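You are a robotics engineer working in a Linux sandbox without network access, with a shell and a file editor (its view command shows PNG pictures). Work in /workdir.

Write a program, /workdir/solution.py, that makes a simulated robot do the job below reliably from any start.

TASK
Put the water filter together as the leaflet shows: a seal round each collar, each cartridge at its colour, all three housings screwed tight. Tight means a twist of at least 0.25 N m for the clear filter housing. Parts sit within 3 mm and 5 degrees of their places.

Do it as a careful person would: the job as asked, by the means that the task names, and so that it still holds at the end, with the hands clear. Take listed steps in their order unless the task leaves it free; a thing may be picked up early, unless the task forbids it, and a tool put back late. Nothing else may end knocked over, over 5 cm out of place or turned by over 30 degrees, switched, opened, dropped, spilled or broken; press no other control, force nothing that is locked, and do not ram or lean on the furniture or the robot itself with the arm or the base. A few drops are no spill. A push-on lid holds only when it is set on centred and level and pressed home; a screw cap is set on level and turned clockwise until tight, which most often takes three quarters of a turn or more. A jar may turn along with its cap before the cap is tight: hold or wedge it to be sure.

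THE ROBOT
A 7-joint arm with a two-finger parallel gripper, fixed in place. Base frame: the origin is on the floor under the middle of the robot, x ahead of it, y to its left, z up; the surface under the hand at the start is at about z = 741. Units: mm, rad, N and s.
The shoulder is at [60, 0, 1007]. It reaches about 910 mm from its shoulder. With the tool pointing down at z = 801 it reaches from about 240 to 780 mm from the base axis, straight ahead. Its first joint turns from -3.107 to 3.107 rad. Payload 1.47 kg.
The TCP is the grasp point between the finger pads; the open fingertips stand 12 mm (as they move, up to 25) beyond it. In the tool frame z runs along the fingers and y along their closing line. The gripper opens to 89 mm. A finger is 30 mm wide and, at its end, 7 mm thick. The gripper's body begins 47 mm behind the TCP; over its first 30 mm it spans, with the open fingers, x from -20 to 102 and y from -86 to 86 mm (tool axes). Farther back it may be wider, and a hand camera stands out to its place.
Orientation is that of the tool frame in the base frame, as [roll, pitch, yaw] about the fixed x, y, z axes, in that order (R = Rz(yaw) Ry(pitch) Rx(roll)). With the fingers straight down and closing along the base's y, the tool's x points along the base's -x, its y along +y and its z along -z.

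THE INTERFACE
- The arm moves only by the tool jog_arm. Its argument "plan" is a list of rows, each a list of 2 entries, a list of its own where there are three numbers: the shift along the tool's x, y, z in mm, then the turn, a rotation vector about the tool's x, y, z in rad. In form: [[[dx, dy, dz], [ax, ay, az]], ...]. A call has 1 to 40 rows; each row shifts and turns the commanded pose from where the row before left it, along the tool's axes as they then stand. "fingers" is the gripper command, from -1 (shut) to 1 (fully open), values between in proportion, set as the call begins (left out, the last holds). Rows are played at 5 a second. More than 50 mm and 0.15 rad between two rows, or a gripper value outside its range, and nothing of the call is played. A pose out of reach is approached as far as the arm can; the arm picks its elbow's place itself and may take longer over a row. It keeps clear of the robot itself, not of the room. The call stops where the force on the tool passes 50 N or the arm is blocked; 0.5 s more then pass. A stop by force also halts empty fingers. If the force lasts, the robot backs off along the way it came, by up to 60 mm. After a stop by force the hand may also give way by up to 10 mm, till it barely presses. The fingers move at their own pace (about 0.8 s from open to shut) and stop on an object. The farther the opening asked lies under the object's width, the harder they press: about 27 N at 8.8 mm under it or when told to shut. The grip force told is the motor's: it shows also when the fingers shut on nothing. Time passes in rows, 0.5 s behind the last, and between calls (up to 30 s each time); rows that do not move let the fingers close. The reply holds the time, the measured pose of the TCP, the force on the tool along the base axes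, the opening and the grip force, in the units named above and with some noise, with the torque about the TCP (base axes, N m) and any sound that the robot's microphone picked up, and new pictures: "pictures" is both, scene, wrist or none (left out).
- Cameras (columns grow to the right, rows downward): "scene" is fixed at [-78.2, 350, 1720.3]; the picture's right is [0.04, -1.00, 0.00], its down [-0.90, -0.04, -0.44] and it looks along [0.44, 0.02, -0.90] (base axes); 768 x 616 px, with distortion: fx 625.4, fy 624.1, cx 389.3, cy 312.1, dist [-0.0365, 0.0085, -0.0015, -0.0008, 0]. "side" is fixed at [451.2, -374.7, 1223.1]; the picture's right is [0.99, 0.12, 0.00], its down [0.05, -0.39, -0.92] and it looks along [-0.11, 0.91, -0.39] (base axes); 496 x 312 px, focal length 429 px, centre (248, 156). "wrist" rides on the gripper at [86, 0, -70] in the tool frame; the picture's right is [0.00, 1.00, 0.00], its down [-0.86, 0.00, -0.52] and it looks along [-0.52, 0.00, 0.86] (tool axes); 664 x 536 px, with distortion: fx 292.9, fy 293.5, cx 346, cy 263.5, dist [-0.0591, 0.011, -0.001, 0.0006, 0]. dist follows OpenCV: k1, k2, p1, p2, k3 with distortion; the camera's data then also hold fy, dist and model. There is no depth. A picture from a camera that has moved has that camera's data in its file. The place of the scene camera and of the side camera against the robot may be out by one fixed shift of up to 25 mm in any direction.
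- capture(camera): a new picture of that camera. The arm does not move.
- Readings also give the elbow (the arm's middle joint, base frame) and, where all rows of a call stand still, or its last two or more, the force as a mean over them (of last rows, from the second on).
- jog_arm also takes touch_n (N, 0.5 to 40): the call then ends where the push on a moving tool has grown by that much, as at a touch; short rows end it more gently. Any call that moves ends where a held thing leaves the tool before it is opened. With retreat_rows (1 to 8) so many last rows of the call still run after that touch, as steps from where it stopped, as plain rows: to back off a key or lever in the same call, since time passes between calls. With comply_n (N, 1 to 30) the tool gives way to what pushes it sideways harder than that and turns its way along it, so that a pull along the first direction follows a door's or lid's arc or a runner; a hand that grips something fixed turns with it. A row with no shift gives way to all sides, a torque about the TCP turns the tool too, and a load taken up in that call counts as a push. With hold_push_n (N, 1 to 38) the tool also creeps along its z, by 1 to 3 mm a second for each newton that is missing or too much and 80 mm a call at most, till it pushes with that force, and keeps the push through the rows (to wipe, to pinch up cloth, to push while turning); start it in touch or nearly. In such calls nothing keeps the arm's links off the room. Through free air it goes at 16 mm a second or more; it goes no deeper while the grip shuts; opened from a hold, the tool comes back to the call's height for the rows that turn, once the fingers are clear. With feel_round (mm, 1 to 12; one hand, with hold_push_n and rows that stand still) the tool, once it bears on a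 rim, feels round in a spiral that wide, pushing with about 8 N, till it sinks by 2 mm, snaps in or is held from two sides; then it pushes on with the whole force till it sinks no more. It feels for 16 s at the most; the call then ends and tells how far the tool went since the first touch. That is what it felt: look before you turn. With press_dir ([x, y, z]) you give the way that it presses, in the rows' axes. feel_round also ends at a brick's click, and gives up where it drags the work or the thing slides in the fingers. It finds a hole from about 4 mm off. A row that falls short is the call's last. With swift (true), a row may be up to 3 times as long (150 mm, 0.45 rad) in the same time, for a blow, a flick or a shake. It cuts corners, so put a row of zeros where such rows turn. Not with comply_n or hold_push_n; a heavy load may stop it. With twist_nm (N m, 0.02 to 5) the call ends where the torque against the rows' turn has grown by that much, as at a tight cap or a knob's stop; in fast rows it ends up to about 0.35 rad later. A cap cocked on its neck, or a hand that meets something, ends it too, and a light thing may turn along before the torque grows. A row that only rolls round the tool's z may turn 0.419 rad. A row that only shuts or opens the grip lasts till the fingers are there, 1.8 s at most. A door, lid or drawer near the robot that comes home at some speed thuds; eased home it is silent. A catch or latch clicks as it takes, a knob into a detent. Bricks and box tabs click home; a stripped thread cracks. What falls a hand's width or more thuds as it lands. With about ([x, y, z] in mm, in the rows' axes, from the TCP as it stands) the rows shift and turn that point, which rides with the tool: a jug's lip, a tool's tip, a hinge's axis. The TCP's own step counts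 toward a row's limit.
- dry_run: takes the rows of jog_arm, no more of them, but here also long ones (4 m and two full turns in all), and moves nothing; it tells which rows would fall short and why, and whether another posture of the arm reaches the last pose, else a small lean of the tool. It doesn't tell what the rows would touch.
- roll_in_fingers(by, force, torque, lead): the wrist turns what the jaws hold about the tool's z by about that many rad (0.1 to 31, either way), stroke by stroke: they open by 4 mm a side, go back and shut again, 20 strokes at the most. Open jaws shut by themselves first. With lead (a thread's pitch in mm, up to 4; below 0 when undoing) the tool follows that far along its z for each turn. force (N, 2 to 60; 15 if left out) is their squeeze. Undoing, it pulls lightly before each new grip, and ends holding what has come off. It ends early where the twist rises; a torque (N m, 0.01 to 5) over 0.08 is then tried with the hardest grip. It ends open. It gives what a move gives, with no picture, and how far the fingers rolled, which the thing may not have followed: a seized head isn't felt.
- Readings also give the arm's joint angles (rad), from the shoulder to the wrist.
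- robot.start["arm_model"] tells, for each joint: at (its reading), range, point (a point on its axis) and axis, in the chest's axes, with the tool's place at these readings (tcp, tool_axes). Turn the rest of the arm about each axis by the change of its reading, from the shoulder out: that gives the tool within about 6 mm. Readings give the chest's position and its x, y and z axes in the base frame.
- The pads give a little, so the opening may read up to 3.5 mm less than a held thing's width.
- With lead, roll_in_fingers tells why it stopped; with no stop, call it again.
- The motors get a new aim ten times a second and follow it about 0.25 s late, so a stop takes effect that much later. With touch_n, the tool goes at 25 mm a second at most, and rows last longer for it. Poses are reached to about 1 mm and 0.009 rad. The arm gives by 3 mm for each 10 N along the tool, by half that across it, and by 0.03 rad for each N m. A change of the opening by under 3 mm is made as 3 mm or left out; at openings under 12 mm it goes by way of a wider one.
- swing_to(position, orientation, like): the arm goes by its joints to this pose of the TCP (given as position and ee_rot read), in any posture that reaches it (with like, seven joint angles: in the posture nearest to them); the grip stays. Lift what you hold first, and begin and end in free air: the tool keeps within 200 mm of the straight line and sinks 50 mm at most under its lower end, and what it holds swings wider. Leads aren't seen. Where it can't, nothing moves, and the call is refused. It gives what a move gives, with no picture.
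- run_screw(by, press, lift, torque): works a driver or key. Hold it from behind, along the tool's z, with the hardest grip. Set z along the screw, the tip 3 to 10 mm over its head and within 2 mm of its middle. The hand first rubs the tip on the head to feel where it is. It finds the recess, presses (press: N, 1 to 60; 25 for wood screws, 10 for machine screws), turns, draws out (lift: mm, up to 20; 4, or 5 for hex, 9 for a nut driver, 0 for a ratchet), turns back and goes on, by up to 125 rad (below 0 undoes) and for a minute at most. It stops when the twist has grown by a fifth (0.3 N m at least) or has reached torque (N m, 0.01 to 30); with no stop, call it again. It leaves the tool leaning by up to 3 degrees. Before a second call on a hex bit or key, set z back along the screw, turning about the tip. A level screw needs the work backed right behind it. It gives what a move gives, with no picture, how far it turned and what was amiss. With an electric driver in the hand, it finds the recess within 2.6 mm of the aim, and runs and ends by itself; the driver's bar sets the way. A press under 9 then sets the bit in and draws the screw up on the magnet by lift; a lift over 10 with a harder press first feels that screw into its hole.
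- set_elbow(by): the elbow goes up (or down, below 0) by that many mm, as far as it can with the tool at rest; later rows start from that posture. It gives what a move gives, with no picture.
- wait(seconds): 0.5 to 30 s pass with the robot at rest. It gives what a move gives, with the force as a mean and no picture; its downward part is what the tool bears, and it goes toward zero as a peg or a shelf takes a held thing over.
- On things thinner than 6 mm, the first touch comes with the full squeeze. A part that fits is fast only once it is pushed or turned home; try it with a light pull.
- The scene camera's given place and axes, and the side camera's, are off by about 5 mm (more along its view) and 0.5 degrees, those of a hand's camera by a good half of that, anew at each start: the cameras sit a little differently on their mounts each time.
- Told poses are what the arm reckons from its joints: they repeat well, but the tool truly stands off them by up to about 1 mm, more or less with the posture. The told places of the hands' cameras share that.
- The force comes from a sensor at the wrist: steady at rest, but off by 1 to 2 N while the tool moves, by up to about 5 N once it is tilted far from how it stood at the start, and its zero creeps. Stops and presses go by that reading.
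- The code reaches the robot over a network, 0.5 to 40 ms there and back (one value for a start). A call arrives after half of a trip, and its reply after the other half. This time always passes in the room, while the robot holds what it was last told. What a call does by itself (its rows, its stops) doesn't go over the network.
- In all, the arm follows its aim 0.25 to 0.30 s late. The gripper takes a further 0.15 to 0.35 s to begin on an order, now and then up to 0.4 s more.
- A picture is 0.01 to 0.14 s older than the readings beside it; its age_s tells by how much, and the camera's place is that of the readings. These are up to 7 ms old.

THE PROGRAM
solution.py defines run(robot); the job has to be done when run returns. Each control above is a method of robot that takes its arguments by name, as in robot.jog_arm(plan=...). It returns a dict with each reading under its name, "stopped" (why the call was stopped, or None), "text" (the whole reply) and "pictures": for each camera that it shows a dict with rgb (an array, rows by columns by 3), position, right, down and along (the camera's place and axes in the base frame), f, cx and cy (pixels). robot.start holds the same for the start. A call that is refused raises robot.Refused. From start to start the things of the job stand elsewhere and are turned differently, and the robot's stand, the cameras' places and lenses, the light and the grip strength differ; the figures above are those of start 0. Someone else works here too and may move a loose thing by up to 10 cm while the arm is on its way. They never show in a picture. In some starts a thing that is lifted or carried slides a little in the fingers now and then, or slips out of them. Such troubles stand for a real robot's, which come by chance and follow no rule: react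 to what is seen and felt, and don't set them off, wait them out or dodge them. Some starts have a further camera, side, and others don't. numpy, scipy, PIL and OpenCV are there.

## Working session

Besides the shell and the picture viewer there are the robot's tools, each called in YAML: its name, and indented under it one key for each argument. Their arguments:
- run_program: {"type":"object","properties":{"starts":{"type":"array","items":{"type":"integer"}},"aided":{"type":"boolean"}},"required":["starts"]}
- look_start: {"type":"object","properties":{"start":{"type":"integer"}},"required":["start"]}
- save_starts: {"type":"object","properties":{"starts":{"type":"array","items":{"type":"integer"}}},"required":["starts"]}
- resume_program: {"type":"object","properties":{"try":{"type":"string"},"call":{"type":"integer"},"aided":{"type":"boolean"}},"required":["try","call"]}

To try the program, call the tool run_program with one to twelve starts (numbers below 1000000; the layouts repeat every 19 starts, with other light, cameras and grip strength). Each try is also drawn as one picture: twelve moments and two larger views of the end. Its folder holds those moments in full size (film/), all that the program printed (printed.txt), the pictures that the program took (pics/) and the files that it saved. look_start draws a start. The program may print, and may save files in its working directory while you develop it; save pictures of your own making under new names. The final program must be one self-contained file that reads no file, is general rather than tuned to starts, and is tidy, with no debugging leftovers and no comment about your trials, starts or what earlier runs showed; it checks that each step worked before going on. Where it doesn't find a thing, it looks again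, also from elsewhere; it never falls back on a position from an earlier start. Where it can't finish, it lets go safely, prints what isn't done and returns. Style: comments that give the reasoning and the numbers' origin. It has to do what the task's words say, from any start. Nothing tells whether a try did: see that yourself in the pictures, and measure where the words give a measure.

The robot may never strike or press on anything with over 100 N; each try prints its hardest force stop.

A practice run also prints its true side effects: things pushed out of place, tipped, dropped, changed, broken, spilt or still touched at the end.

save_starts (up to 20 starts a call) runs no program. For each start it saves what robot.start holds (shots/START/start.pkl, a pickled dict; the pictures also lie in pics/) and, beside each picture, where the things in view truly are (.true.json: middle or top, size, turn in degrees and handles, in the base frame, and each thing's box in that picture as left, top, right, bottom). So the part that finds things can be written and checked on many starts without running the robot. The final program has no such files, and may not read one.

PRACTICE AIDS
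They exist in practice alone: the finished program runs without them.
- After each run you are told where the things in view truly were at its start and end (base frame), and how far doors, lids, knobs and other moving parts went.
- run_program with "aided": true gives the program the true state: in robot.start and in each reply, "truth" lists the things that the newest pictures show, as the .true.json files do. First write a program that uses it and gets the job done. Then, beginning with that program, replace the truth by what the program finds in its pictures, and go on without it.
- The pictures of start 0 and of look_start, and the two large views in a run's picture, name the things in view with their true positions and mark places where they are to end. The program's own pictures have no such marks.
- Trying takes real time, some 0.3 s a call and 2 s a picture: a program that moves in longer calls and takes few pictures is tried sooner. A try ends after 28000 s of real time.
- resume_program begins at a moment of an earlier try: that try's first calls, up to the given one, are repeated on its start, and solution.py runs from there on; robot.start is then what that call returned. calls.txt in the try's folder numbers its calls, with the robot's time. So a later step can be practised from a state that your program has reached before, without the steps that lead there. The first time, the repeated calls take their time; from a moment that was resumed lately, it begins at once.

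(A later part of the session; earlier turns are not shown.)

```bash
cd /workdir && cat src/e_job.py | head -400
```

```text
# ---------------------------------------------------------------------------------------------
# The job
# ---------------------------------------------------------------------------------------------
TIGHT = 0.42    # N m at the wrist: the 0.25 asked for, and a margin for the sensor and for friction
# The TCP over a housing's mouth when the fingers have its hexagon, their tips just off its shoulder.
CAP_GRIP = HOUSING_LENGTH - CAP_HEIGHT + finger_reach(CAP_FLATS) + 1
CAP_OPENING = 54.0  # clears the hexagon's corners (39.5 mm) by 7 mm a side


class Job:
    def __init__(self, robot):
        self.robot = robot
        self.table = Table(TABLE_GUESS, [])
        self.arm = Arm(robot, self.table)
        self.mount = np.zeros(6)
        self.white = np.ones(3)
        self.base = self.leaflet = self.clutter = None
        self.doubted = None     # the base's pose, if this step has already stopped once to check it
        self.views = []         # the last two pictures of the table
        self.loose = []         # parts seen lying about
        self.fitted = {}        # (collar, kind): the part seen there
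        self.tight = set()      # collars whose housing was felt to be tight
        self.tried = []         # where the parts were that the hand has gone for
        self.bad_grasps = []    # poses that did not work, so that the next try is another

    def things(self, *without):
        known = [self.table, self.base, self.leaflet, self.clutter, *self.loose, *self.fitted.values()]
        return [thing for thing in known if thing is not None and thing not in without]

    # Looking ----------------------------------------------------------------------------------
    def picture(self):
        picture = self.robot.capture(camera='wrist')['pictures']['wrist']
        return View(picture, self.mount, self.white, self.base, holding=self.arm.held is not None)

    def view_of(self, target, distance, aside=0.0, spin=0.0, floor=200.0):
        """Picture a point from about straight above, or from `aside` rad to the left of that.

        With no spin, the picture's top is away from the robot. The TCP stays `floor` over the table.
        """
        arm = self.arm
        if arm.opening < FULL_OPENING - 3:
            arm.set_opening(FULL_OPENING)
        out = arm.outward(target)
        lean, turn, farther = combinations(np.radians(np.arange(-50, 41, 10)), np.radians([0, -25, 25, -50, 50]),
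                                           [0, 50, 100, 160])
        # The middle of the picture's free part lies 15 degrees off the tool's z, seen from the
        # camera's place in the tool frame.
        sight = np.array([-np.sin(np.radians(15)), 0, np.cos(np.radians(15))])
        R = (rotation(np.cross(out, UP), lean) @ rotation(out, -aside)
             @ pointing_down(bearing(out) + spin + turn) @ shortest_turn(sight, UP))
        p = target - R @ np.array([85.0, 0.0, -70.0]) - (distance + farther)[:, None] * (R @ sight)
        cost = 2 * lean ** 2 + 2 * abs(turn) + farther / 100
        cost[p[:, 2] < self.table.z + floor] = np.inf
        if arm.go_best([(p, R)], cost, FULL_OPENING, self.things()) is None:
            raise Trouble('the camera cannot be brought to where it should look')
        return self.picture()

    def stereo(self, target, distance=400.0, floor=200.0):
        """Two pictures of a place, 25 degrees apart, the nearer one first."""
        side = np.sign(np.cross(self.arm.outward(target), self.arm.p - target)[2]) or 1
        return [self.view_of(target, distance, aside, floor=floor) for aside in (0.22 * side, -0.22 * side)]

    def rise(self):
        """Take the hand up to where nothing on the table reaches, and put the elbow up."""
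        arm = self.arm
        out = arm.outward(arm.p)
        radius, turn = combinations([400, 460, 520], turns(12))
        p = level(arm.kinematics.shoulder) + radius[:, None] * out + UP * (self.table.z + LEAFLET_TOP + 110)
        R = pointing_down(bearing(out) + turn)
        arm.go_best([(p, R)], 0.3 * abs(wrap(turn)) + radius / 200, arm.opening, self.things())
        arm.raise_elbow()

    def find_base(self):
        """Find the filter base and the leaflet, and calibrate the camera."""
        self.rise()
        self.base, self.mount = None, np.zeros(6)
        # The scene camera is set up to watch the work, so the search begins where it points.
        scene = self.robot.start['pictures']['scene']
        p, along = np.array(scene['position']), np.array(scene['along'])
        first = p + along * (TABLE_GUESS - p[2]) / along[2]
        shoulder = level(self.arm.kinematics.shoulder) + UP * TABLE_GUESS
        for turn, radius in product([0, 0.5, -0.5, 1.0, -1.0, 1.5, -1.5], [600, 450]):
            target = shoulder + radius * heading(bearing(first - shoulder) + turn)
            try:
                views = self.stereo(target, 460, floor=LEAFLET_TOP + 70)
                base, _ = calibrate(views, spot_base(views, target), self.mount, 9)
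                break
            except Trouble as trouble:
                print(f'Looking elsewhere: {trouble}.')
        else:
            raise Trouble('the filter base was not found')
        self.base, self.table.z, self.white = base, base.centre[2], white_of(views, base)
        for turn in (0, 1.2, -1.2):
            behind = base.centre + 130 * heading(bearing(self.arm.outward(base.centre)) + turn) + 60 * UP
            views += self.stereo(behind, 420, floor=LEAFLET_TOP + 70)
            self.leaflet = spot_leaflet(views, self.table.z)
            if self.leaflet:
                break
        # Turning the camera about the vertical tells an error of its mount from one of the base's place.
        for spin, distance, aside in [(1.5, 300, 0.0), (0.7, 200, 0.3), (-0.7, 200, -0.3), (-1.5, 300, 0.0), (-2.5, 220, 0.0)]:
            views.append(self.view_of(base.collar(1, SPIGOT_TOP), distance, aside, spin, floor=165))
        self.base, self.mount = calibrate(views, base, self.mount, 14)
        # Pictures from above tell the height only to about 3 mm; a touch on the deck tells it to 1 mm.
        self.straddle(1, self.base.angle + np.pi / 2, 66)
        table_z = self.arm.p[2] - finger_reach(self.arm.opening) - DECK
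        self.arm.move(self.arm.aim[0] + 50 * UP, step=10)
        if abs(table_z - self.base.centre[2]) > 7:
            raise Trouble('the deck is not felt where it is seen')
        self.base, self.mount = calibrate(views, self.base, self.mount, 3, table_z)
        self.table.z, self.clutter = self.base.centre[2], Clutter(self.base.centre)
        self.table.known = [self.base.centre + self.base.axes @ [x, y, 0]
                            for x, y in product(DECK_ENDS, [-DECK_HALF_WIDTH, DECK_HALF_WIDTH])]
        if self.leaflet:
            self.table.known += [self.leaflet.foot + LEAFLET_WIDTH / 2 * heading(self.leaflet.angle + side)
                                 for side in (-np.pi / 2, np.pi / 2)]

    def straddle(self, collar, angle, opening, shift=0.0, without=None):
        """Set the fingertips down on the deck to either side of a collar, shifted so far along their line.

        That line has about the bearing given, as the tap may be in the way. Returns its direction.
        """
        arm = self.arm
        turn, flip = combinations([0, 0.25, -0.25, 0.5, -0.5, 0.8, -0.8], turns(2))
        across, R = heading(angle + turn), pointing_down(angle + turn + flip + np.pi / 2)
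        p = self.base.collar(collar, DECK + finger_reach(opening)) + shift * across
        way = arm.go_best(way_in(p + 6 * UP, R, 44), 10 * abs(turn), opening, self.things(without))
        if way is None:
            raise Trouble('the collar is out of reach')
        arm.set_opening(opening)
        arm.trim(np.zeros(3), p[way] + 28 * UP)
        if not (arm.feel(arm.aim[0] - 22 * UP, step=2) or arm.feel(arm.aim[0] - 14 * UP, force=2, step=1)):
            raise Trouble('the fingers did not meet the deck')
        return across[way]

    def follow_base(self, views):
        """Take note if the filter base has been moved, with all that is on it. Returns whether it has."""
        moved = spot_moved_base(views, self.base, self.fitted)
        if moved is None:
            return False
        fitted = {place: part.seen_from(self.base.centre, self.base.axes).moved(moved.centre, moved.axes)
                  for place, part in self.fitted.items()}
        # Other things have straight edges too, so a spigot or a fitted part must bear the new place out.
        if not all(base_in_place(view, moved, fitted) for view in views):
            return False
        print('The filter base has been moved.')
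        self.base, self.fitted = moved, fitted
        for view in views:
            view.base = moved
        return True

    def is_fitted(self, part):
        collar, offset = self.base.nearest_collar(part.centre)
        return (collar, part.kind) in self.fitted and norm(offset) < 5 and part.tilt < np.radians(12)

    def look_at(self, place, wanted=None):
        """Bring the loose parts and the map up to date round a place. Returns the parts seen."""
        middle = level(place) + UP * self.table.z
        views = self.views = self.stereo(middle + 40 * UP)
        found = [part for part in spot_parts(views, middle, wanted) if not self.is_fitted(part)]

        def outdated(old):
            return (all(view.shows(old.surface(), 30).all() for view in views) and norm(old.centre - middle) < 220
                    or any(new.kind == old.kind and (new.kind in COLOURS or norm(new.centre - old.centre) < 50)
                           for new in found))

        self.loose = found + [old for old in self.loose if not outdated(old)]
        self.table.known += [part.centre for part in found if part.score > 0.6]
        self.clutter.update(views, [*self.loose, *self.fitted.values()])
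        return found

    def places_to_look(self):
        """Places that between them show the table round the base, the nearer ones first."""
        along, across, _ = self.base.axes.T
        if across @ self.arm.outward(self.base.centre) < 0:
            along, across = -along, -across
        return [self.base.centre + a * along + b * across for a, b in
                [(-270, 80), (-230, -130), (230, -150), (270, 40), (0, -180), (0, 80), (-460, -30), (450, -70)]]

    def survey(self):
        """Look round until all nine parts have been seen, so that the hand can keep off them."""
        for place in self.places_to_look():
            with suppress(Trouble):
                self.look_at(place)
            if len(self.loose) >= 9:
                return

    def find(self, kind, near):
        """A loose part of this kind, just seen.

        One that lies on the base is taken first, then one that slipped, then the nearest to a point.
        """
        def remoteness(part):
            on_base = self.base.distance(level(part.centre) + UP * self.table.z) < 10
            tries = sum(norm(part.centre - centre) < 10 for centre in self.tried)
            return norm(level(part.centre - near)) + 300 * part.lying + 60 * tries - 2000 * on_base - 900 * (part is lost)

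        lost, self.arm.lost = self.arm.lost, None
        known = sorted([lost] * (lost is not None) + self.loose, key=remoteness)
        for place in [part.centre for part in known if part.kind == kind] + self.places_to_look():
            with suppress(Trouble):
                for _ in range(2):
                    found = [part for part in self.look_at(place, kind) if part.kind == kind]
                    if not found:
                        break
                    part = min(found, key=remoteness)
                    if norm(level(part.centre - place)) < 110:
                        self.tried.append(part.centre)
                        return part
                    place = part.centre     # it is near the pictures' edge: look straight at it
        raise Trouble(f'no loose {name_of(kind)} is to be seen')

    def inspect(self, collar, kind):
        """Look whether a part is on its collar. Returns it as seen, seated or not, or None."""
        views = self.stereo(self.base.seated(collar, kind).top, 260, floor=170)
        if self.follow_base(views):
            views = self.stereo(self.base.seated(collar, kind).top, 260, floor=170)
        seated = self.base.seated(collar, kind)
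        part = spot_on_collar(views, seated)
        # A seal caught on the rim leans by 16 degrees or more, and a cartridge on the rim stands
        # 15 mm high. A housing counts as set on from the collar's top downwards.
        rise = COLLAR_TOP - THREAD_END + 5 if kind == 'housing' else 6
        self.fitted.pop((collar, kind), None)
        if (part and part.tilt < np.radians(8) and part.centre[2] - seated.centre[2] < rise
                and norm(level(part.centre - seated.centre)) < (7 if kind == 'housing' else 3.5)):
            self.fitted[collar, kind] = part
            self.loose = [other for other in self.loose if not self.is_fitted(other)]
        return part

    # Taking hold ------------------------------------------------------------------------------
    def approach(self, part, p, R, cost, opening, back, lift):
        """Choose one of the grasps (p, R), stop `back` mm short of it, and look at the part once more.

        Returns the part and the grasp as that look corrects them, or None if no grasp can be had.
        """
        arm = self.arm
        for bad_p, bad_R in self.bad_grasps:
            cost = cost + 8 * np.exp(-norm(p - bad_p) / 25 - norm(np.cross(R[:, :, 1], bad_R[:, 1])))
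        way = arm.go_best(way_in(p, R, back) + [(p + lift * UP, R)], cost, opening, self.things(part), passed=[part])
        if way is None:
            return None
        view = self.picture()
        seen = fit_resting([view], part, windows=(8, 6, 4, 3))
        if seen.score < 0.45 or norm(seen.centre - part.centre) > 7:
            raise Trouble(f'the {part.name} is not where it was seen')
        # All three pictures tell its place best, the close one alone how a hexagon is turned.
        seen = replace(fit_resting([*self.views, view], seen, windows=(3, 3, 2)), corner=seen.corner)
        turn = shortest_turn(part.axis, seen.axis) if part.lying else np.eye(3)
        if part.kind == 'housing' and not part.lying:
            turn = rotation(UP, wrap(seen.corner - part.corner, np.pi / 3))
        grasp = seen.centre + turn @ (p[way] - part.centre), turn @ R[way]
        self.bad_grasps.append(grasp)
        arm.set_opening(opening)
        arm.move(grasp[0] - back * grasp[1][:, 2], grasp[1])
        return seen, *grasp

    def lift(self, part, seen, width, tolerance=5.5):
        self.arm.take(seen, width, tolerance)
        self.bad_grasps.clear()
        self.loose.remove(part)
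        self.clutter.clear(seen)
        self.arm.move(self.arm.aim[0] + 25 * UP, step=8)

    def grasp(self, part, p, R, cost, opening, width, back, lift):
        """Take a cartridge or housing by one of the grasps and lift it. Returns False if none can be had."""
        chosen = self.approach(part, p, R, cost, opening, back, lift)
        if chosen is None:
            return False
        seen, p, _ = chosen
        if self.arm.feel(p, step=5) and norm(self.arm.p - p) > 6:
            raise Trouble(f'the hand met something on its way to the {part.name}')
        self.arm.trim(np.zeros(3), level(p) + UP * self.arm.p[2])
        self.lift(part, seen, width)
        return True

    def pick_seal(self, seal):
        """Pinch the seal's cord, one finger inside the ring and one outside: so it stays round."""
        arm, opening = self.arm, 18.0
        # The tool leans with a seal that stands against something, as far as there is room for that.
        shares = [0] if seal.tilt < np.radians(28) else [1, 0.75, 0.5, 0.25]
        angle, side, share = combinations(turns(48), [-1, 1], shares)
        R = rotation(rotvec(shortest_turn(UP, seal.axis)), share) @ pointing_down(angle)
        x, y, z = np.moveaxis(R, 2, 0)
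        spoke = side[:, None] * unit(y - seal.axis * (y @ seal.axis)[:, None])
        # The flat inner finger meets the ring with its edges, 20 mm from the centre, and the outer
        # one at 29 mm. So the TCP belongs at 24.5 mm, and the opening will read about 8.5 mm.
        cord = seal.centre + 24.5 * spoke
        # Where a seal lies aslant, the tips must get under its cord along all their width.
        slope = abs(x @ seal.axis)
        floor = self.table.z + DECK * (seal.centre[2] > self.table.z + DECK - 3)
        room = cord[:, 2] - 16 * (abs(x[:, 2]) + abs(y[:, 2])) - (floor + 1)
        depth = np.minimum(15 * slope + 3, room / -z[:, 2])
        cost = np.where((share > 0) & (depth < 2), np.inf, 12 * slope - 5 * dot(spoke, z) - 6 * share)
        chosen = self.approach(seal, cord + (depth - finger_reach(opening))[:, None] * z, R, cost, opening, 65, 50)
        if chosen is None:
            raise Trouble('the seal is out of reach')
        seen, p, R = chosen
        z = R[:, 2]
        over = p - (np.max((p - seen.surface()) @ z) + finger_reach(opening) + 5) * z
        if arm.feel(over, step=5):
            raise Trouble('the hand met something on its way to the seal')
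        arm.trim(np.zeros(3), over)
        # The cord is only 4 mm thick, so feel for what it lies on and pinch just above that.
        if arm.feel(arm.aim[0] + p - over + 4 * z, force=2, step=1):
            arm.move(arm.aim[0] - 0.6 * z)
        # A lean of under 6 degrees is within what the pictures tell.
        self.lift(seal, seen if seen.tilt > np.radians(6) else replace(seen, axis=UP), 8.5, tolerance=2.8)
        arm.least_width = 2.0   # it may well twist in the pinch and still be held

    def pick_standing(self, part, lift):
        """Take a standing part round the top of its body, with the tool leaning if it is far off."""
        angle, lean = combinations(turns(24), np.radians([0, -12, 12, -24, 24, -36, 36, 45]))
        R = pointing_down(bearing(self.arm.outward(part.centre)) + angle) @ rotation(np.array([0.0, 1.0, 0.0]), lean)
        # Held at its very end, a part swings in the fingers; 24 mm down, the pads' whole length bears.
        p = np.tile(part.top - 24 * part.axis, (len(R), 1))
        return self.grasp(part, p, R, 2 * abs(lean), 2 * part.radius + 22, 2 * part.radius, 75, lift)

    @staticmethod
    def cap_grasps(housing):
        """The six ways to take a standing housing by its hexagon.

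        As the opening shows, the grip is narrowest, and so steadiest, across the corners that are seen.
        """
        return np.tile(housing.foot + UP * CAP_GRIP, (6, 1)), pointing_down(housing.corner + np.pi / 2 + turns(6))

    @staticmethod
    def lying_grasps(part, to_stand):
        """Ways to take a lying part round its body, what speaks against each, and the opening for them.

        If it is to be stood up, the tool leans towards its top, so as still to point downwards then.
        Otherwise it may lean either way, which adds some 50 mm of reach for every 10 degrees.
        """
        leans, shifts = (([25, 18, 32, 40], [22, 10, -2, -18]) if to_stand else
                         ([0, -15, 15, -30, 30, -42, 42], [5, 25, -20, -42]))
        lean, shift, roll, flip = combinations(np.radians(leans), shifts, np.radians([0, -8, 8, -16, 16]), [0, np.pi])
        R = (rotation(part.axis, roll) @ rotation(np.cross(UP, part.axis), lean)
             @ pointing_down(bearing(part.axis) + flip))
        # The fingertips reach half the radius past the axis: enough to hold, and clear of the table.
        width = 2 * part.radius
        p = part.centre + shift[:, None] * part.axis - (finger_reach(width) - part.radius / 2) * R[:, :, 2]
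        cost = 2 * abs(lean - lean[0]) + 3 * abs(roll) + abs(shift - shift[0]) / 20
        if to_stand:
            over_foot = ((p[:, None] + hand_points(width) @ R.transpose(0, 2, 1) - part.foot) @ part.axis).min(axis=1)
            cost += np.where(over_foot > 12, flip, np.inf)  # flipped, the camera will hang under the hand
        return p, R, cost, width + 16

    def pick_lying(self, part, to_stand):
        return self.grasp(part, *self.lying_grasps(part, to_stand), 2 * part.radius, 75, 40)

    def way_out(self, part, forward):
        """How far a lying part has to go in a direction until it can be taken (inf: that way is shut)."""
        things = self.things(part)
        for shift in range(30, 330, 30):
            pushed = replace(part, centre=part.centre + shift * forward)
            front = pushed.centre[None] + part.length / 2 * forward
            if self.table.overhang(pushed.centre[None]) > 0 or any(thing.distance(front) < 2 for thing in things):
                break
            p, R, cost, opening = self.lying_grasps(pushed, to_stand=False)
            if self.arm.rank(way_in(p, R, 75), cost, opening, things):
                return shift
        return np.inf

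    def push_clear(self, part):
        """Push a lying part lengthwise out of a gap too narrow for the open fingers. Returns whether it went."""
        arm, axis = self.arm, unit(level(part.axis))
        roll, lean, turn = combinations(np.radians([0, -8, 8, -16, 16]), np.radians([0, -15, 15, -30, 30]), turns(2))
        R = rotation(axis, roll) @ rotation(np.cross(UP, axis), lean) @ pointing_down(bearing(axis) + turn)
        for shift, sign in sorted((self.way_out(part, sign * axis), sign) for sign in (-1, 1)):
            if np.isinf(shift):
                break
            # The shut fingers, 15 mm to their edge, come down 12 mm behind the part and just past its axis.
            p = part.centre - sign * (part.length / 2 + 27) * axis - (finger_reach(0) - 3) * R[:, :, 2]
            stroke = sign * (shift + 15) * axis
            stations = way_in(p, R, 60) + [(p + share * stroke, R) for share in np.linspace(0.1, 1, 10)]
            arm.set_opening(0)
            way = arm.go_best(stations, abs(roll) + abs(lean), 0, self.things(part), passed=[part])
            if way is not None:
                if arm.feel(p[way]):
                    raise Trouble(f'the hand met something behind the {part.name}')
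                arm.feel(p[way] + stroke, force=5)
                arm.move(arm.aim[0] - 12 * unit(stroke))
                arm.back_off(60)
                part.centre = part.centre + stroke
                return True
        return False

    # Setting down -----------------------------------------------------------------------------
    def crowding(self, spots, radius):
        """What speaks against putting something of this radius on these spots of the table (inf: no room)."""
        others = [thing.distance(spots + 25 * UP) for thing in self.things(self.table, self.clutter)]
        room = np.min([self.clutter.room_at(spots), *others], axis=0) - radius
        return np.where(room > 6, 4 * np.exp(-room / 20), np.inf)

    def set_down(self, upright):
        """Stand the held part on a free spot of the table, or lay it there. Returns False if there is none."""
        arm, held = self.arm, self.arm.held
        spots = self.clutter.grid[::8, ::8].reshape(-1, 3)
        outside = self.table.overhang(spots)
        spots, cost = spots[outside < 15], np.exp(outside[outside < 15] / 10)
        # At about 510 mm from the shoulder the tool can lean every way.
        remote = abs(norm(level(spots - arm.kinematics.shoulder)) - 510)
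```

```bash
cd /workdir && sed -n 401,730p src/e_job.py; cat src/z_log.py
```

```text
        cost += self.crowding(spots, held.radius) + norm(level(spots - arm.p)) / 200 + (remote / 80) ** 2
        if not upright:     # it is laid down because it could not be stood up from where it lay
            cost += sum(4 * np.exp(-norm(spots - centre) / 70) for centre in self.tried[-3:])
        best, angle = combinations(np.argsort(cost)[:50], turns(18))
        spots, cost = spots[best.astype(int)], cost[best.astype(int)]
        axis = arm.R @ held.axis
        R = rotation(UP, angle) @ shortest_turn(axis, UP if upright else unit(level(axis))) @ arm.R
        p = spots + UP * (held.length / 2 if upright else held.radius) - R @ held.centre
        if not upright:
            # Lying crosswise to the arm, it is easiest to take up again.
            cost += 5 * abs(dot(R @ held.axis, arm.outward(spots)))
            for end in (-0.35, 0.35):
                cost += self.crowding(spots + end * held.length * R @ held.axis, held.radius) / 2
        opening = arm.opening + 18
        away = 20 * UP - 60 * R[:, :, 2]
        way = arm.go_best([(p + 40 * UP, R), (p + 5 * UP, R), (p + away, R)], cost, opening, self.things())
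        if way is None:
            return False
        # A part that has slid in the fingers touches early; the slow move then finds the table again.
        arm.feel(p[way] + 12 * UP, step=3)
        if not arm.feel(p[way] - 20 * UP, force=3, step=1.5):
            raise Trouble(f'the {held.name} did not come to rest on the table')
        self.loose.append(held.moved(p[way], R[way]))
        arm.release(opening)
        arm.move(arm.aim[0] + away[way], step=10)
        return True

    def fetch(self, kind):
        """Get a cartridge into the hand by its top, or a housing by its hexagon.

        One that lies is first stood on the table. Where the arm has no grasp for that, the part is
        first laid in a better place.
        """
        for _ in range(6):
            part = self.find(kind, self.arm.kinematics.shoulder)     # the nearest clears the way to the rest
            if part.lying:
                # A cartridge is the same at both ends, so either may become its top.
                upright = self.pick_lying(part, to_stand=True)
                if not upright and kind in COLOURS:
                    part.axis = -part.axis
                    upright = self.pick_lying(part, to_stand=True)
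                held = upright or self.pick_lying(part, to_stand=False)
                if not held and self.push_clear(part):
                    continue
            elif kind in COLOURS:
                if self.pick_standing(part, lift=100):
                    return
                held = upright = False
            else:
                if self.grasp(part, *self.cap_grasps(part), np.zeros(6), CAP_OPENING, CAP_FLATS, 50, 30):
                    return
                held = upright = self.pick_standing(part, lift=50)
            if not held:
                raise Trouble(f'the {part.name} is out of reach')
            if not (self.set_down(upright) or part.lying and upright and self.set_down(False)):
                raise Trouble(f'there is no place to set the {part.name} down')
        raise Trouble(f'the {name_of(kind)} does not stay upright')

    # Fitting ----------------------------------------------------------------------------------
    def upright_tool(self, angles):
        """The tool's axes with the held part upright, turned about the vertical by these angles."""
        return rotation(UP, angles) @ shortest_turn(self.arm.R @ self.arm.held.axis, UP) @ self.arm.R

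    def carry_to_collar(self, stations, cost, opening, *without):
        """Bring the held part over a collar by the best of the ways, and return that way's number."""
        way = self.arm.go_best(stations, cost, opening, self.things(self.clutter, *without), passed=[self.clutter])
        if way is None:
            raise Trouble('the collar is out of reach')
        self.look_past_part()
        return way

    def look_past_part(self):
        """See whether the held part has slid, and whether the base is still in its place."""
        arm, view = self.arm, self.picture()
        if self.base is not self.doubted and not base_in_place(view, self.base, self.fitted):
            self.doubted = self.base
            raise Trouble('the filter base is not seen where it was')
        arm.held = spot_in_hand(view, arm.held.moved(*arm.pose), *arm.pose).seen_from(*arm.pose)

    def lower_onto(self, collar, start, seat, depth):
        """Lower the held part's foot on a collar's axis, slowly from one height to `depth` under another.

        If it catches above that seat, look again and try a little to the sides, first along the
        tool's x, where the fingers do not centre it.
        """
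        arm = self.arm
        x, y, hover = unit(level(arm.R[:, 0])), unit(level(arm.R[:, 1])), arm.aim[0][2]
        for aside in (0 * x, 2.5 * x, -2.5 * x, 2.5 * y, -2.5 * y, 5 * x, -5 * x):
            target = self.base.collar(collar, start) + aside
            if not arm.feel(target - arm.R @ arm.held.foot, step=5):
                arm.trim(arm.held.foot, target)
                arm.feel(arm.aim[0] - (start - seat + depth) * UP, force=3.5, step=2)
            if arm.held.moved(*arm.pose).foot[2] < self.table.z + seat:
                return
            arm.move(level(arm.aim[0]) + hover * UP, step=8)
            self.look_past_part()
        raise Trouble(f'the {arm.held.name} does not go on')

    def fit_seal(self, collar):
        arm = self.arm
        seal = self.find('seal', self.base.collar(collar))
        nearest, offset = self.base.nearest_collar(seal.centre)
        if norm(offset) < SEAL_RADIUS - 5:      # it has fallen over a spigot
            if (nearest, 'seal') not in self.fitted:
                return self.settle_seal(seal, nearest)
            self.inspect(nearest, 'seal')
            if (nearest, 'seal') not in self.fitted:
                raise Trouble(f'the seal on collar {nearest + 1} no longer sits right')
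        self.pick_seal(seal)
        over = self.base.collar(collar, SPIGOT_TOP + 15)
        R = self.upright_tool(turns(36))
        p = over - R @ arm.held.centre
        self.carry_to_collar([(p + 20 * UP, R), (p, R)], np.zeros(36), 15)
        if arm.held.moved(*arm.pose).tilt > np.radians(8):
            R = self.upright_tool(turns(36))
            arm.go_best([(over + 10 * UP - R @ arm.held.centre, R)], abs(wrap(turns(36))), 15, self.things(self.clutter))
        arm.trim(arm.held.centre, over)
        # The inner finger lands on the collar's rim. Let go there, the seal drops round the collar.
        arm.feel(arm.aim[0] - 25 * UP, force=2, step=1.5)
        arm.release(15)
        arm.move(arm.aim[0] + 50 * UP, step=10)

    def settle_seal(self, seal, collar):
        """Bring down a seal that has caught on its collar.

        It leans, with its low side on the deck. Pushed up to the collar there, it clears the rim
        on the other side and drops. One that is stuck higher up is wiped down to the deck first.
        """
        arm = self.arm
        if seal.centre[2] - SEAL_RADIUS * np.sin(seal.tilt) > self.table.z + DECK + 2 * SEAL_CORD:
            self.straddle(collar, bearing(seal.axis), 2 * COLLAR_RADIUS + 4, without=seal)
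        else:
            offset = level(seal.centre - self.base.collar(collar))
            low_side = unit(offset + SEAL_RADIUS * level(seal.axis))
            # The pushing finger starts 4 mm outside the seal, the other 5 mm behind the collar.
            push = offset @ low_side + seal.radius * np.cos(seal.tilt) + 4 - (COLLAR_RADIUS + SEAL_CORD)
            side = self.straddle(collar, bearing(low_side), 2 * COLLAR_RADIUS + 9 + push, (push - 1) / 2, seal)
            arm.move(arm.aim[0] + 0.8 * UP)
            arm.feel(arm.aim[0] - (push + 2) * side, force=2.5, step=1)
            arm.move(arm.aim[0] + 1.5 * side)
        arm.move(arm.aim[0] + 50 * UP, step=10)
        self.inspect(collar, 'seal')

    def fit_cartridge(self, collar):
        arm = self.arm
        self.fetch(COLOURS[collar])
        opening = 2 * CARTRIDGE_RADIUS + 15
        R = self.upright_tool(turns(36))
        p = self.base.collar(collar, DECK) - R @ arm.held.foot
        self.carry_to_collar([(p + 75 * UP, R), (p, R), (p - 50 * R[:, :, 2], R)], np.zeros(36), opening)
        arm.move(arm.aim[0], self.upright_tool(0.0))
        # It slides over the spigot without force; 7 mm under the collar's rim, it can only be inside.
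        self.lower_onto(collar, SPIGOT_TOP + 10, COLLAR_TOP - 7, depth=18)
        arm.release(opening)
        arm.move(arm.aim[0] - 50 * arm.R[:, 2], step=10)

    def fit_housing(self, collar):
        if (collar, 'housing') in self.fitted:
            self.take_cap_again(collar)
        else:
            self.set_housing_on(collar)
        self.screw(collar)

    def set_housing_on(self, collar):
        arm = self.arm
        self.fetch('housing')
        # The mouth has to pass over the cartridge. If the arm does not reach that high so far out,
        # the housing goes on leaning towards the robot, for which its bore leaves 11 mm of play.
        top = DECK + CARTRIDGE_LENGTH
        angle, lean = combinations(turns(24), np.radians([0, 3, 6]))
        upright = self.upright_tool(angle)
        leaning = rotation(np.cross(arm.outward(self.base.collar(collar)), UP), lean) @ upright
        stations = [(self.base.collar(collar, height) - R @ arm.held.foot, R)
                    for height, R in [(top + 22, leaning), (SPIGOT_TOP + 5, upright)]]
        R = upright[self.carry_to_collar(stations, 10 * lean, CAP_OPENING)]
        self.lower_onto(collar, top + 10, top - 10, depth=5)
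        low = self.base.collar(collar, SPIGOT_TOP + 5)
        if arm.feel(low - R @ arm.held.foot, R, step=5):
            raise Trouble('the housing caught on the cartridge')
        arm.trim(arm.held.foot, low)
        if not arm.feel(arm.aim[0] - 28 * UP, force=5, step=1.5):
            raise Trouble('the housing did not meet the collar')
        self.fitted[collar, 'housing'] = arm.held.moved(*arm.pose)
        arm.held = None
        if arm.p[2] - self.table.z > THREAD_START + CAP_GRIP + 2.5:     # it has slid: take it lower
            arm.set_opening(CAP_OPENING)
            self.grip_cap(self.base.collar(collar, THREAD_START + CAP_GRIP))

    def take_cap_again(self, collar):
        housing = self.fitted[collar, 'housing']
        p, R = self.cap_grasps(housing)
        way = self.arm.go_best([(p + 40 * UP, R), (p, R)], np.zeros(6), CAP_OPENING, self.things(housing), [housing])
        if way is None:
            raise Trouble('the housing on the collar is out of reach')
        self.arm.set_opening(CAP_OPENING)
        self.grip_cap(p[way])

    def grip_cap(self, p):
        """Go down over the hexagon of a housing that stands on its collar, and shut on it."""
        arm = self.arm
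        arm.trim(np.zeros(3), level(p) + UP * arm.p[2])
        arm.feel(arm.aim[0] + UP * (p[2] - arm.p[2]), step=3)
        arm.set_opening(0)
        if abs(arm.opening - CAP_FLATS) > 6.5:
            raise Trouble('the fingers missed the hexagon')

    def screw(self, collar):
        """Turn the gripped housing clockwise, stroke by stroke, until the wrist feels it tight.

        The thread has a pitch of 3 mm, so it takes about 2.7 turns down to the seal. A stroke goes
        as far as the last joint does; a light push lets the hand follow the thread.
        """
        arm = self.arm
        step = 0.14
        for _ in range(8):
            rows = int(np.clip((arm.kinematics.high[6] - 0.3 - arm.q[6]) / step, 1, 40))
            stopped = arm.jog([[[0, 0, 0], [0, 0, step]]] * rows, hold_push_n=5, twist_nm=0.3)
            if stopped and arm.p[2] - self.table.z > THREAD_END + CAP_GRIP + 4.5:
                # Stiff while still so far over the seal, it is cocked: undo the stroke.
                rows = int(np.clip((arm.q[6] - arm.kinematics.low[6] - 0.3) / step, 1, 40))
                arm.jog([[[0, 0, 0], [0, 0, -step]]] * rows, hold_push_n=2, twist_nm=0.8)
                raise Trouble('the housing jams on the thread')
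            tight = stopped and self.tighten()
            on_corners = arm.opening > CAP_FLATS + 3.5
            arm.release(CAP_OPENING)
            arm.aim = arm.pose
            height = min(arm.p[2] - self.table.z, THREAD_START + 3 + CAP_GRIP)
            p, angle = self.base.collar(collar, height), bearing(arm.R[:, 0])
            if tight:
                self.tight.add(collar)
                return arm.move(p + 30 * UP, step=10)
            # Come back, clear of the shoulder, to another pair of the hexagon's flats.
            room = arm.q[6] - arm.kinematics.low[6] - 0.2
            back = room - (room + on_corners * np.pi / 6) % (np.pi / 3)
            if arm.play([(p + 8 * UP, pointing_down(angle + back * share)) for share in np.linspace(0, 1, 40)]):
                raise Trouble('the hand was stopped while it turned back')
            arm.aim = arm.pose      # the push had taken the commanded pose some millimetres deeper
            self.grip_cap(p)
        raise Trouble('the housing does not get tight')

    def tighten(self):
        """Turn on in small steps until the twist, read at rest, shows the housing tight.

        The wrist gives 0.03 rad for each N m, so a step adds 0.2 N m at the most.
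        """
        for _ in range(25):
            if self.arm.reply['torque'][2] > TIGHT:
                return True
            self.arm.jog([[[0, 0, 0], [0, 0, 0.006]], STILL])
        return False

    # The whole ---------------------------------------------------------------------------------
    def recover(self):
        """Get the hand empty and clear after a step that failed."""
        arm = self.arm
        arm.aim = arm.pose
        if arm.held:
            part = arm.held.moved(*arm.pose)
            collar, offset = self.base.nearest_collar(part.foot)
            # A housing that is already over its cartridge cannot fall: it is simply let go.
            if not (part.kind == 'housing' and norm(offset) < 8 and part.foot[2] < self.table.z + CARTRIDGE_LENGTH):
                with suppress(Trouble):
                    arm.move(arm.p + 20 * UP, step=10)
                    if self.set_down(upright=not part.lying):
                        return
        with suppress(Trouble):
            if arm.held:
                arm.feel(level(arm.p) + UP * self.table.z, step=3)
        arm.release(min(FULL_OPENING, arm.opening + 16))
        with suppress(Trouble):
            if arm.p[2] < self.table.z + THREAD_START + CAP_GRIP + 30:
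                arm.back_off(60)

    def open_steps(self):
        """What is still to do, in the leaflet's order: all seals, all cartridges, all housings."""
        steps = [step for kinds in (['seal'] * 3, COLOURS, ['housing'] * 3) for step in enumerate(kinds)]
        return [(collar, kind) for collar, kind in steps
                if (collar, kind) not in self.fitted or kind == 'housing' and collar not in self.tight]

    def attempt(self, collar, kind):
        """Try once to fit a part, and look at the result."""
        try:
            if abs(self.arm.q[2]) > 0.9:
                self.rise()
            {'seal': self.fit_seal, 'housing': self.fit_housing}.get(kind, self.fit_cartridge)(collar)
        except (Trouble, self.robot.Refused) as trouble:
            print(f'Collar {collar + 1}, {name_of(kind)}: {trouble}.')
            self.recover()
        with suppress(Trouble):
            part = self.inspect(collar, kind)
            if (collar, kind) in self.fitted:
                self.doubted = None
            elif part:
                print(f'Collar {collar + 1}: the {part.name} does not sit right.')
                self.arm.lost = part

    def prepare(self):
        for _ in range(3):
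            try:
                self.find_base()
                return self.survey()
            except Trouble as trouble:
                print(f'Looking again: {trouble}.')
                self.recover()
        raise Trouble('the filter base could not be located')

    def run(self):
        try:
            self.prepare()
            attempts = Counter()
            while self.open_steps() and attempts[self.open_steps()[0]] < 9:
                attempts[self.open_steps()[0]] += 1
                self.attempt(*self.open_steps()[0])
        except (Trouble, self.robot.Refused) as trouble:
            print(f'Giving up: {trouble}.')
            self.recover()
        with suppress(Trouble):
            self.rise()
        missing = [f'{name_of(kind)} on collar {collar + 1}' for collar, kind in self.open_steps()]
        print('Not done: ' + ', '.join(missing) + '.' if missing else 'The filter is put together and tight.')


def run(robot):
    Job(robot).run()


# ======== development overlay: logging ========
import zlib, pickle, sys, time, traceback
np.set_printoptions(precision=1, suppress=True, linewidth=200)
LOG = []
_pic = Job.picture
def _picture(self):
    rep = self.robot.capture(camera='wrist')
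    v = View(rep['pictures']['wrist'], self.mount, self.white, self.base, holding=self.arm.held is not None); v.truth = rep.get('truth'); v.n = len(LOG)
    f = sys._getframe(1); names = []
    while f: names.append(f.f_code.co_name); f = f.f_back
    pic = dict(rep['pictures']['wrist']); pic['rgb'] = cv2.imencode('.png', pic['rgb'])[1]
    h = self.arm.held
    LOG.append(dict(pic=pic, truth=v.truth, by=names[:6], pose=self.arm.pose, opening=self.arm.opening, t=self.arm.reply['time'], mount=self.mount,
                    base=self.base and (self.base.centre, self.base.angle), held=h and (h.kind, h.centre, h.axis), fitted=list(self.fitted),
                    leaflet=self.leaflet and dict(self.leaflet.__dict__), loose=[dict(p.__dict__) for p in self.loose]))
    TRACE.append(f'PIC {v.n} {names[:4]}')
    return v
Job.picture = _picture
TRACE = []
_jog = Arm.jog
def _jog2(self, rows, **o):
    s = _jog(self, rows, **o); r = self.reply
    f = sys._getframe(1); names = []
    while f and len(names) < 5: names.append(f.f_code.co_name); f = f.f_back
    TRACE.append(f"{r['time']} {'<'.join(names)} n{len(rows)} {o} p{self.p} e{self.p-self.aim[0]} F{r['ft_force']} T{r['torque'][2]} w{r['grip_width']} q{self.q} {r.get('sound') or ''} {(s or '')[:90]}")
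    if r.get('sound'): print('SOUND', r['time'], r['sound'])
    return s
Arm.jog = _jog2
_print = print
def print(*a):
    TRACE.append('>> ' + ' '.join(map(str, a))); _print(f'[{len(LOG)}]', *a)
_ti = Trouble.__init__
def _tinit(self, *a): _ti(self, *a); TRACE.append(f'!! {a}'); snap(a)
Trouble.__init__ = _tinit
_sih = spot_in_hand
def spot_in_hand(view, part, p, R):
    g = _sih(view, part, p, R)
    t = view.truth and min(view.truth, key=lambda t: norm(t['centre'] - part.centre))
    m = f"hand {part.kind} seen {g.centre - part.centre} tilt {np.degrees(g.tilt):.0f} true {t and (t['centre'] - part.centre, t['tilt'])}"
    print(m) if norm(g.centre - part.centre) > 2.5 or (t and norm(t['centre'] - part.centre) > 4) else TRACE.append(m)
    return g
_ins = Job.inspect
def _inspect(self, collar, kind):
    p = _ins(self, collar, kind)
    TRACE.append(f"inspect {collar} {kind} {p and (p.centre - self.base.seated(collar, kind).centre, round(np.degrees(p.tilt)), round(p.score, 2))}")
    return p
Job.inspect = _inspect
_tg = Job.tighten
TQ = []
def _tighten(self):
    r = _tg(self); TQ.append(self.arm.reply['torque'][2]); return r
Job.tighten = _tighten
def freeze(o):
    if isinstance(o, View): return None
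    if isinstance(o, (Part, Base, Leaflet, Table, Clutter, Kinematics, Arm, Job)):
        return {'__c': type(o).__name__, **{k: freeze(v) for k, v in o.__dict__.items() if k not in ('robot', 'reply', 'grid', 'room')}}
    if isinstance(o, dict): return {k: freeze(v) for k, v in o.items()}
    if isinstance(o, list): return [freeze(v) for v in o]
    if isinstance(o, (set, np.ndarray)): return o.copy()
    return o
def thaw(o):
    if isinstance(o, dict):
        d = {k: thaw(v) for k, v in o.items() if k != '__c'}
        if '__c' not in o: return d
        x = object.__new__(globals()[o['__c']]); x.__dict__.update(d)
        if o['__c'] == 'Job' and x.clutter:
            x.table.__dict__.setdefault('known', getattr(x, 'on_table', [])); x.arm.table = x.table; x.arm.kinematics.low[0], x.arm.kinematics.high[0] = -3.1, 3.1
            x.clutter.grid = plane_grid(x.c0, Clutter.HALF, Clutter.STEP); x.clutter.update([], [])
        return x
    if isinstance(o, list): return [thaw(v) for v in o]
    return o
STATES = []
JOB = []
_ji = Job.__init__
def _jinit(self, robot): _ji(self, robot); JOB.append(self)
Job.__init__ = _jinit
def snap(why):
    if JOB and len(STATES) < 60:
        j = JOB[-1]
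        if j.clutter: j.c0 = (j.clutter.grid[0, 0] + j.clutter.grid[-1, -1]) / 2
        STATES.append((why, j.arm.reply['time'], zlib.compress(pickle.dumps(freeze(j))))); TRACE.append(f'STATE {len(STATES) - 1}')
_cp = Job.attempt
def _complete(self, *a): snap(a[:2]); return _cp(self, *a)
Job.attempt = _complete
def work(j, until, n=9):
    while n and until in j.open_steps(): j.attempt(*j.open_steps()[0]); n -= 1
_run = run
def run(robot):
    t = time.process_time()
    try: _run(robot)
    except Exception: print(traceback.format_exc()[-400:])
    pickle.dump(LOG, open('log.pkl', 'wb')); pickle.dump(STATES, open('states.pkl', 'wb')); open('trace.txt', 'w').write('\n'.join(TRACE))
    print('twists', TQ)
```

run_program:
  starts: [100,101,102,103,104,105]
  aided: false

```text
start 100: the program ran to its end; ended at 880 s after 441 calls; force stops 0; side effects: none; picture: runs/043_start100/film.png
truly, at the start (base frame, mm): water filter base middle [394.0, 398.0, 795.0], turned -48.0 degrees; red seal ring middle [274.0, 329.0, 746.0], turned -41.0 degrees; white filter cartridge middle [557.0, 213.0, 787.0], turned -51.0 degrees; red seal ring middle [338.0, 273.0, 746.0], turned -41.0 degrees; black filter cartridge middle [457.0, 95.0, 787.0], turned -72.0 degrees; red seal ring middle [402.0, 218.0, 746.0], turned -41.0 degrees; orange filter cartridge middle [664.0, 259.0, 787.0], turned -134.0 degrees; clear filter housing middle [95.0, 483.0, 761.0], turned 123.0 degrees; clear filter housing middle [213.0, 603.0, 761.0], turned -12.0 degrees; clear filter housing middle [231.0, 743.0, 761.0], turned -155.0 degrees; clear sweets lid middle [28.0, 676.0, 773.0], turned -40.0 degrees; seal rest middle [338.0, 273.0, 738.0], turned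 -41.0 degrees
truly, at the end (base frame, mm): water filter base middle [394.0, 398.0, 795.0], turned -48.0 degrees; red seal ring middle [322.0, 478.0, 772.0], turned -39.0 degrees; white filter cartridge middle [322.0, 477.0, 825.0], turned -1.0 degrees; red seal ring middle [379.0, 414.0, 772.0], turned -31.0 degrees; black filter cartridge middle [379.0, 415.0, 825.0], turned -32.0 degrees; red seal ring middle [436.0, 351.0, 772.0], turned -33.0 degrees; orange filter cartridge middle [437.0, 352.0, 825.0], turned -125.0 degrees; clear filter housing middle [322.0, 477.0, 843.0], turned 82.0 degrees; clear filter housing middle [379.0, 414.0, 843.0], turned 28.0 degrees; clear filter housing middle [436.0, 352.0, 843.0], turned 55.0 degrees; seal rest middle [338.0, 273.0, 738.0], turned -41.0 degrees
[35] Collar 3: the seal does not sit right.
[86] The filter is put together and tight.
[86] twists [0.54, 0.63, 0.53]

start 101: the program ran to its end; ended at 872 s after 414 calls; force stops 0; side effects: none; picture: runs/043_start101/film.png
truly, at the start (base frame, mm): water filter base middle [563.0, 410.0, 798.0], turned 147.0 degrees; red seal ring middle [354.0, 352.0, 749.0], turned -34.0 degrees; white filter cartridge middle [557.0, 151.0, 790.0], turned -42.0 degrees; red seal ring middle [424.0, 304.0, 749.0], turned -34.0 degrees; black filter cartridge middle [648.0, 51.0, 790.0], turned -15.0 degrees; red seal ring middle [494.0, 256.0, 749.0], turned -34.0 degrees; orange filter cartridge middle [747.0, 216.0, 790.0], turned 96.0 degrees; clear filter housing middle [252.0, 409.0, 764.0], turned -122.0 degrees; clear filter housing middle [291.0, 548.0, 764.0], turned -20.0 degrees; clear filter housing middle [387.0, 681.0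, 764.0], turned 30.0 degrees; seal rest middle [424.0, 304.0, 741.0], turned -34.0 degrees
truly, at the end (base frame, mm): water filter base middle [563.0, 410.0, 798.0], turned 147.0 degrees; red seal ring middle [509.0, 444.0, 775.0], turned -33.0 degrees; white filter cartridge middle [652.0, 351.0, 828.0], turned -22.0 degrees; red seal ring middle [581.0, 397.0, 775.0], turned -33.0 degrees; black filter cartridge middle [581.0, 398.0, 828.0], turned 35.0 degrees; red seal ring middle [653.0, 352.0, 775.0], turned -34.0 degrees; orange filter cartridge middle [511.0, 445.0, 828.0], turned 115.0 degrees; clear filter housing middle [652.0, 351.0, 846.0], turned -79.0 degrees; clear filter housing middle [581.0, 398.0, 846.0], turned -57.0 degrees; clear filter housing middle [510.0, 444.0, 846.0], turned -36.0 degrees; seal rest middle [424.0, 304.0, 741.0], turned -34.0 degrees
[81] The filter is put together and tight.
[81] twists [0.46, 0.54, 0.62]

start 102: the program ran to its end; ended at 1014 s after 520 calls; force stops 0; side effects: none; picture: runs/043_start102/film.png
truly, at the start (base frame, mm): water filter base middle [516.0, -265.0, 811.0], turned -101.0 degrees; red seal ring middle [296.0, -140.0, 762.0], turned -95.0 degrees; white filter cartridge middle [297.0, -442.0, 803.0], turned 53.0 degrees; red seal ring middle [289.0, -225.0, 762.0], turned -95.0 degrees; black filter cartridge middle [343.0, -550.0, 803.0], turned -140.0 degrees; red seal ring middle [281.0, -309.0, 762.0], turned -95.0 degrees; orange filter cartridge middle [549.0, -545.0, 803.0], turned 21.0 degrees; clear filter housing middle [353.0, 91.0, 777.0], turned 40.0 degrees; clear filter housing middle [455.0, 36.0, 777.0], turned -163.0 degrees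; clear filter housing middle [597.0, -13.0, 777.0], turned 14.0 degrees; seal rest middle [289.0, -225.0, 754.0], turned -95.0 degrees; clear sweets lid middle [499.0, 243.0, 789.0], turned -97.0 degrees
truly, at the end (base frame, mm): water filter base middle [516.0, -265.0, 811.0], turned -100.0 degrees; red seal ring middle [536.0, -159.0, 788.0], turned -96.0 degrees; white filter cartridge middle [535.0, -159.0, 841.0], turned 115.0 degrees; red seal ring middle [520.0, -242.0, 788.0], turned -93.0 degrees; black filter cartridge middle [521.0, -242.0, 841.0], turned -98.0 degrees; red seal ring middle [504.0, -326.0, 788.0], turned -105.0 degrees; orange filter cartridge middle [505.0, -326.0, 841.0], turned 32.0 degrees; clear filter housing middle [536.0, -159.0, 860.0], turned 99.0 degrees; clear filter housing middle [520.0, -242.0, 860.0], turned 101.0 degrees; clear filter housing middle [505.0, -326.0, 860.0], turned -48.0 degrees; seal rest middle [289.0, -225.0, 754.0], turned -95.0 degrees; water filter leaflet middle [703.0, -286.0, 881.0], turned -99.0 degrees
[38] Collar 1, white cartridge: the white cartridge left the fingers.
[66] hand black seen [ 0.   0.  -5.5] tilt 0 true None
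[95] Collar 3, housing: the housing left the fingers.
[106] The filter is put together and tight.
[106] twists [0.51, 0.5, 0.59]

start 103: the program ran to its end; ended at 816 s after 406 calls; force stops 0; side effects: none; picture: runs/043_start103/film.png
truly, at the start (base frame, mm): water filter base middle [563.0, 421.0, 810.0], turned -48.0 degrees; red seal ring middle [412.0, 373.0, 761.0], turned -69.0 degrees; white filter cartridge middle [705.0, 162.0, 802.0], turned 147.0 degrees; red seal ring middle [443.0, 294.0, 761.0], turned -69.0 degrees; black filter cartridge middle [697.0, 44.0, 802.0], turned 75.0 degrees; red seal ring middle [474.0, 215.0, 761.0], turned -69.0 degrees; orange filter cartridge middle [651.0, 113.0, 802.0], turned 135.0 degrees; clear filter housing middle [265.0, 397.0, 776.0], turned 22.0 degrees; clear filter housing middle [320.0, 569.0, 776.0], turned 145.0 degrees; clear filter housing middle [550.0, 666.0, 776.0], turned -163.0 degrees; clear sweets lid middle [209.0, 729.0, 788.0], turned -50.0 degrees; seal rest middle [443.0, 294.0, 753.0], turned -69.0 degrees
truly, at the end (base frame, mm): water filter base middle [562.0, 421.0, 810.0], turned -48.0 degrees; red seal ring middle [490.0, 500.0, 787.0], turned -56.0 degrees; white filter cartridge middle [491.0, 500.0, 840.0], turned -173.0 degrees; red seal ring middle [548.0, 437.0, 787.0], turned -70.0 degrees; black filter cartridge middle [548.0, 437.0, 840.0], turned 107.0 degrees; red seal ring middle [604.0, 375.0, 787.0], turned -68.0 degrees; orange filter cartridge middle [605.0, 374.0, 840.0], turned 175.0 degrees; clear filter housing middle [491.0, 501.0, 859.0], turned -62.0 degrees; clear filter housing middle [547.0, 437.0, 859.0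], turned -57.0 degrees; clear filter housing middle [604.0, 374.0, 859.0], turned 100.0 degrees; seal rest middle [443.0, 294.0, 753.0], turned -69.0 degrees
[54] Collar 1, housing: the housing is not where it was seen.
[83] The filter is put together and tight.
[83] twists [0.5, 0.5, 0.56]

start 104: the program ran to its end; ended at 881 s after 435 calls; force stops 0; side effects: none; picture: runs/043_start104/film.png
truly, at the start (base frame, mm): water filter base middle [530.0, 240.0, 805.0], turned -54.0 degrees; red seal ring middle [280.0, 168.0, 756.0], turned -54.0 degrees; white filter cartridge middle [710.0, 75.0, 797.0], turned 118.0 degrees; red seal ring middle [331.0, 100.0, 756.0], turned -54.0 degrees; black filter cartridge middle [489.0, 30.0, 797.0], turned -142.0 degrees; red seal ring middle [381.0, 31.0, 756.0], turned -54.0 degrees; orange filter cartridge middle [677.0, -27.0, 797.0], turned 152.0 degrees; clear filter housing middle [187.0, 305.0, 771.0], turned -161.0 degrees; clear filter housing middle [299.0, 450.0, 771.0], turned 66.0 degrees; clear filter housing middle [404.0, 573.0, 771.0], turned 139.0 degrees; seal rest middle [331.0, 100.0, 748.0], turned -54.0 degrees; water filter leaflet middle [675.0, 346.0, 875.0], turned -58.0 degrees
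truly, at the end (base frame, mm): water filter base middle [530.0, 241.0, 805.0], turned -54.0 degrees; red seal ring middle [467.0, 327.0, 782.0], turned -46.0 degrees; white filter cartridge middle [467.0, 327.0, 835.0], turned 158.0 degrees; red seal ring middle [516.0, 259.0, 782.0], turned -44.0 degrees; black filter cartridge middle [517.0, 259.0, 835.0], turned -113.0 degrees; red seal ring middle [567.0, 191.0, 782.0], turned -52.0 degrees; orange filter cartridge middle [567.0, 190.0, 835.0], turned -167.0 degrees; clear filter housing middle [466.0, 327.0, 854.0], turned 167.0 degrees; clear filter housing middle [517.0, 259.0, 854.0], turned -18.0 degrees; clear filter housing middle [567.0, 190.0, 854.0], turned -20.0 degrees; seal rest middle [331.0, 100.0, 748.0], turned -54.0 degrees; water filter leaflet middle [675.0, 346.0, 875.0], turned -58.0 degrees
[56] Collar 1, housing: the housing is not where it was seen.
[85] The filter is put together and tight.
[85] twists [0.51, 0.54, 0.44]

start 105: the program ran to its end; ended at 827 s after 409 calls; force stops 0; side effects: none; picture: runs/043_start105/film.png
truly, at the start (base frame, mm): water filter base middle [518.0, 431.0, 802.0], turned 141.0 degrees; red seal ring middle [293.0, 326.0, 753.0], turned -15.0 degrees; white filter cartridge middle [702.0, 274.0, 794.0], turned -139.0 degrees; red seal ring middle [375.0, 305.0, 753.0], turned -15.0 degrees; black filter cartridge middle [537.0, 175.0, 794.0], turned -49.0 degrees; red seal ring middle [457.0, 283.0, 753.0], turned -15.0 degrees; orange filter cartridge middle [606.0, 229.0, 794.0], turned -156.0 degrees; clear filter housing middle [165.0, 486.0, 768.0], turned -126.0 degrees; clear filter housing middle [247.0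, 426.0, 768.0], turned 62.0 degrees; clear filter housing middle [261.0, 639.0, 768.0], turned -94.0 degrees; seal rest middle [375.0, 305.0, 745.0], turned -15.0 degrees; clear sweets lid middle [43.0, 648.0, 780.0], turned -30.0 degrees
truly, at the end (base frame, mm): water filter base middle [517.0, 431.0, 802.0], turned 141.0 degrees; red seal ring middle [469.0, 470.0, 779.0], turned -26.0 degrees; white filter cartridge middle [600.0, 364.0, 832.0], turned -130.0 degrees; red seal ring middle [534.0, 418.0, 779.0], turned -17.0 degrees; black filter cartridge middle [535.0, 417.0, 832.0], turned -48.0 degrees; red seal ring middle [600.0, 363.0, 779.0], turned -16.0 degrees; orange filter cartridge middle [468.0, 470.0, 832.0], turned -126.0 degrees; clear filter housing middle [535.0, 417.0, 851.0], turned 100.0 degrees; clear filter housing middle [601.0, 364.0, 851.0], turned -58.0 degrees; clear filter housing middle [469.0, 470.0, 851.0], turned -15.0 degrees; seal rest middle [375.0, 305.0, 745.0], turned -15.0 degrees
[42] Collar 2, black cartridge: the black cartridge left the fingers.
[83] The filter is put together and tight.
[83] twists [0.57, 0.51, 0.59]
```

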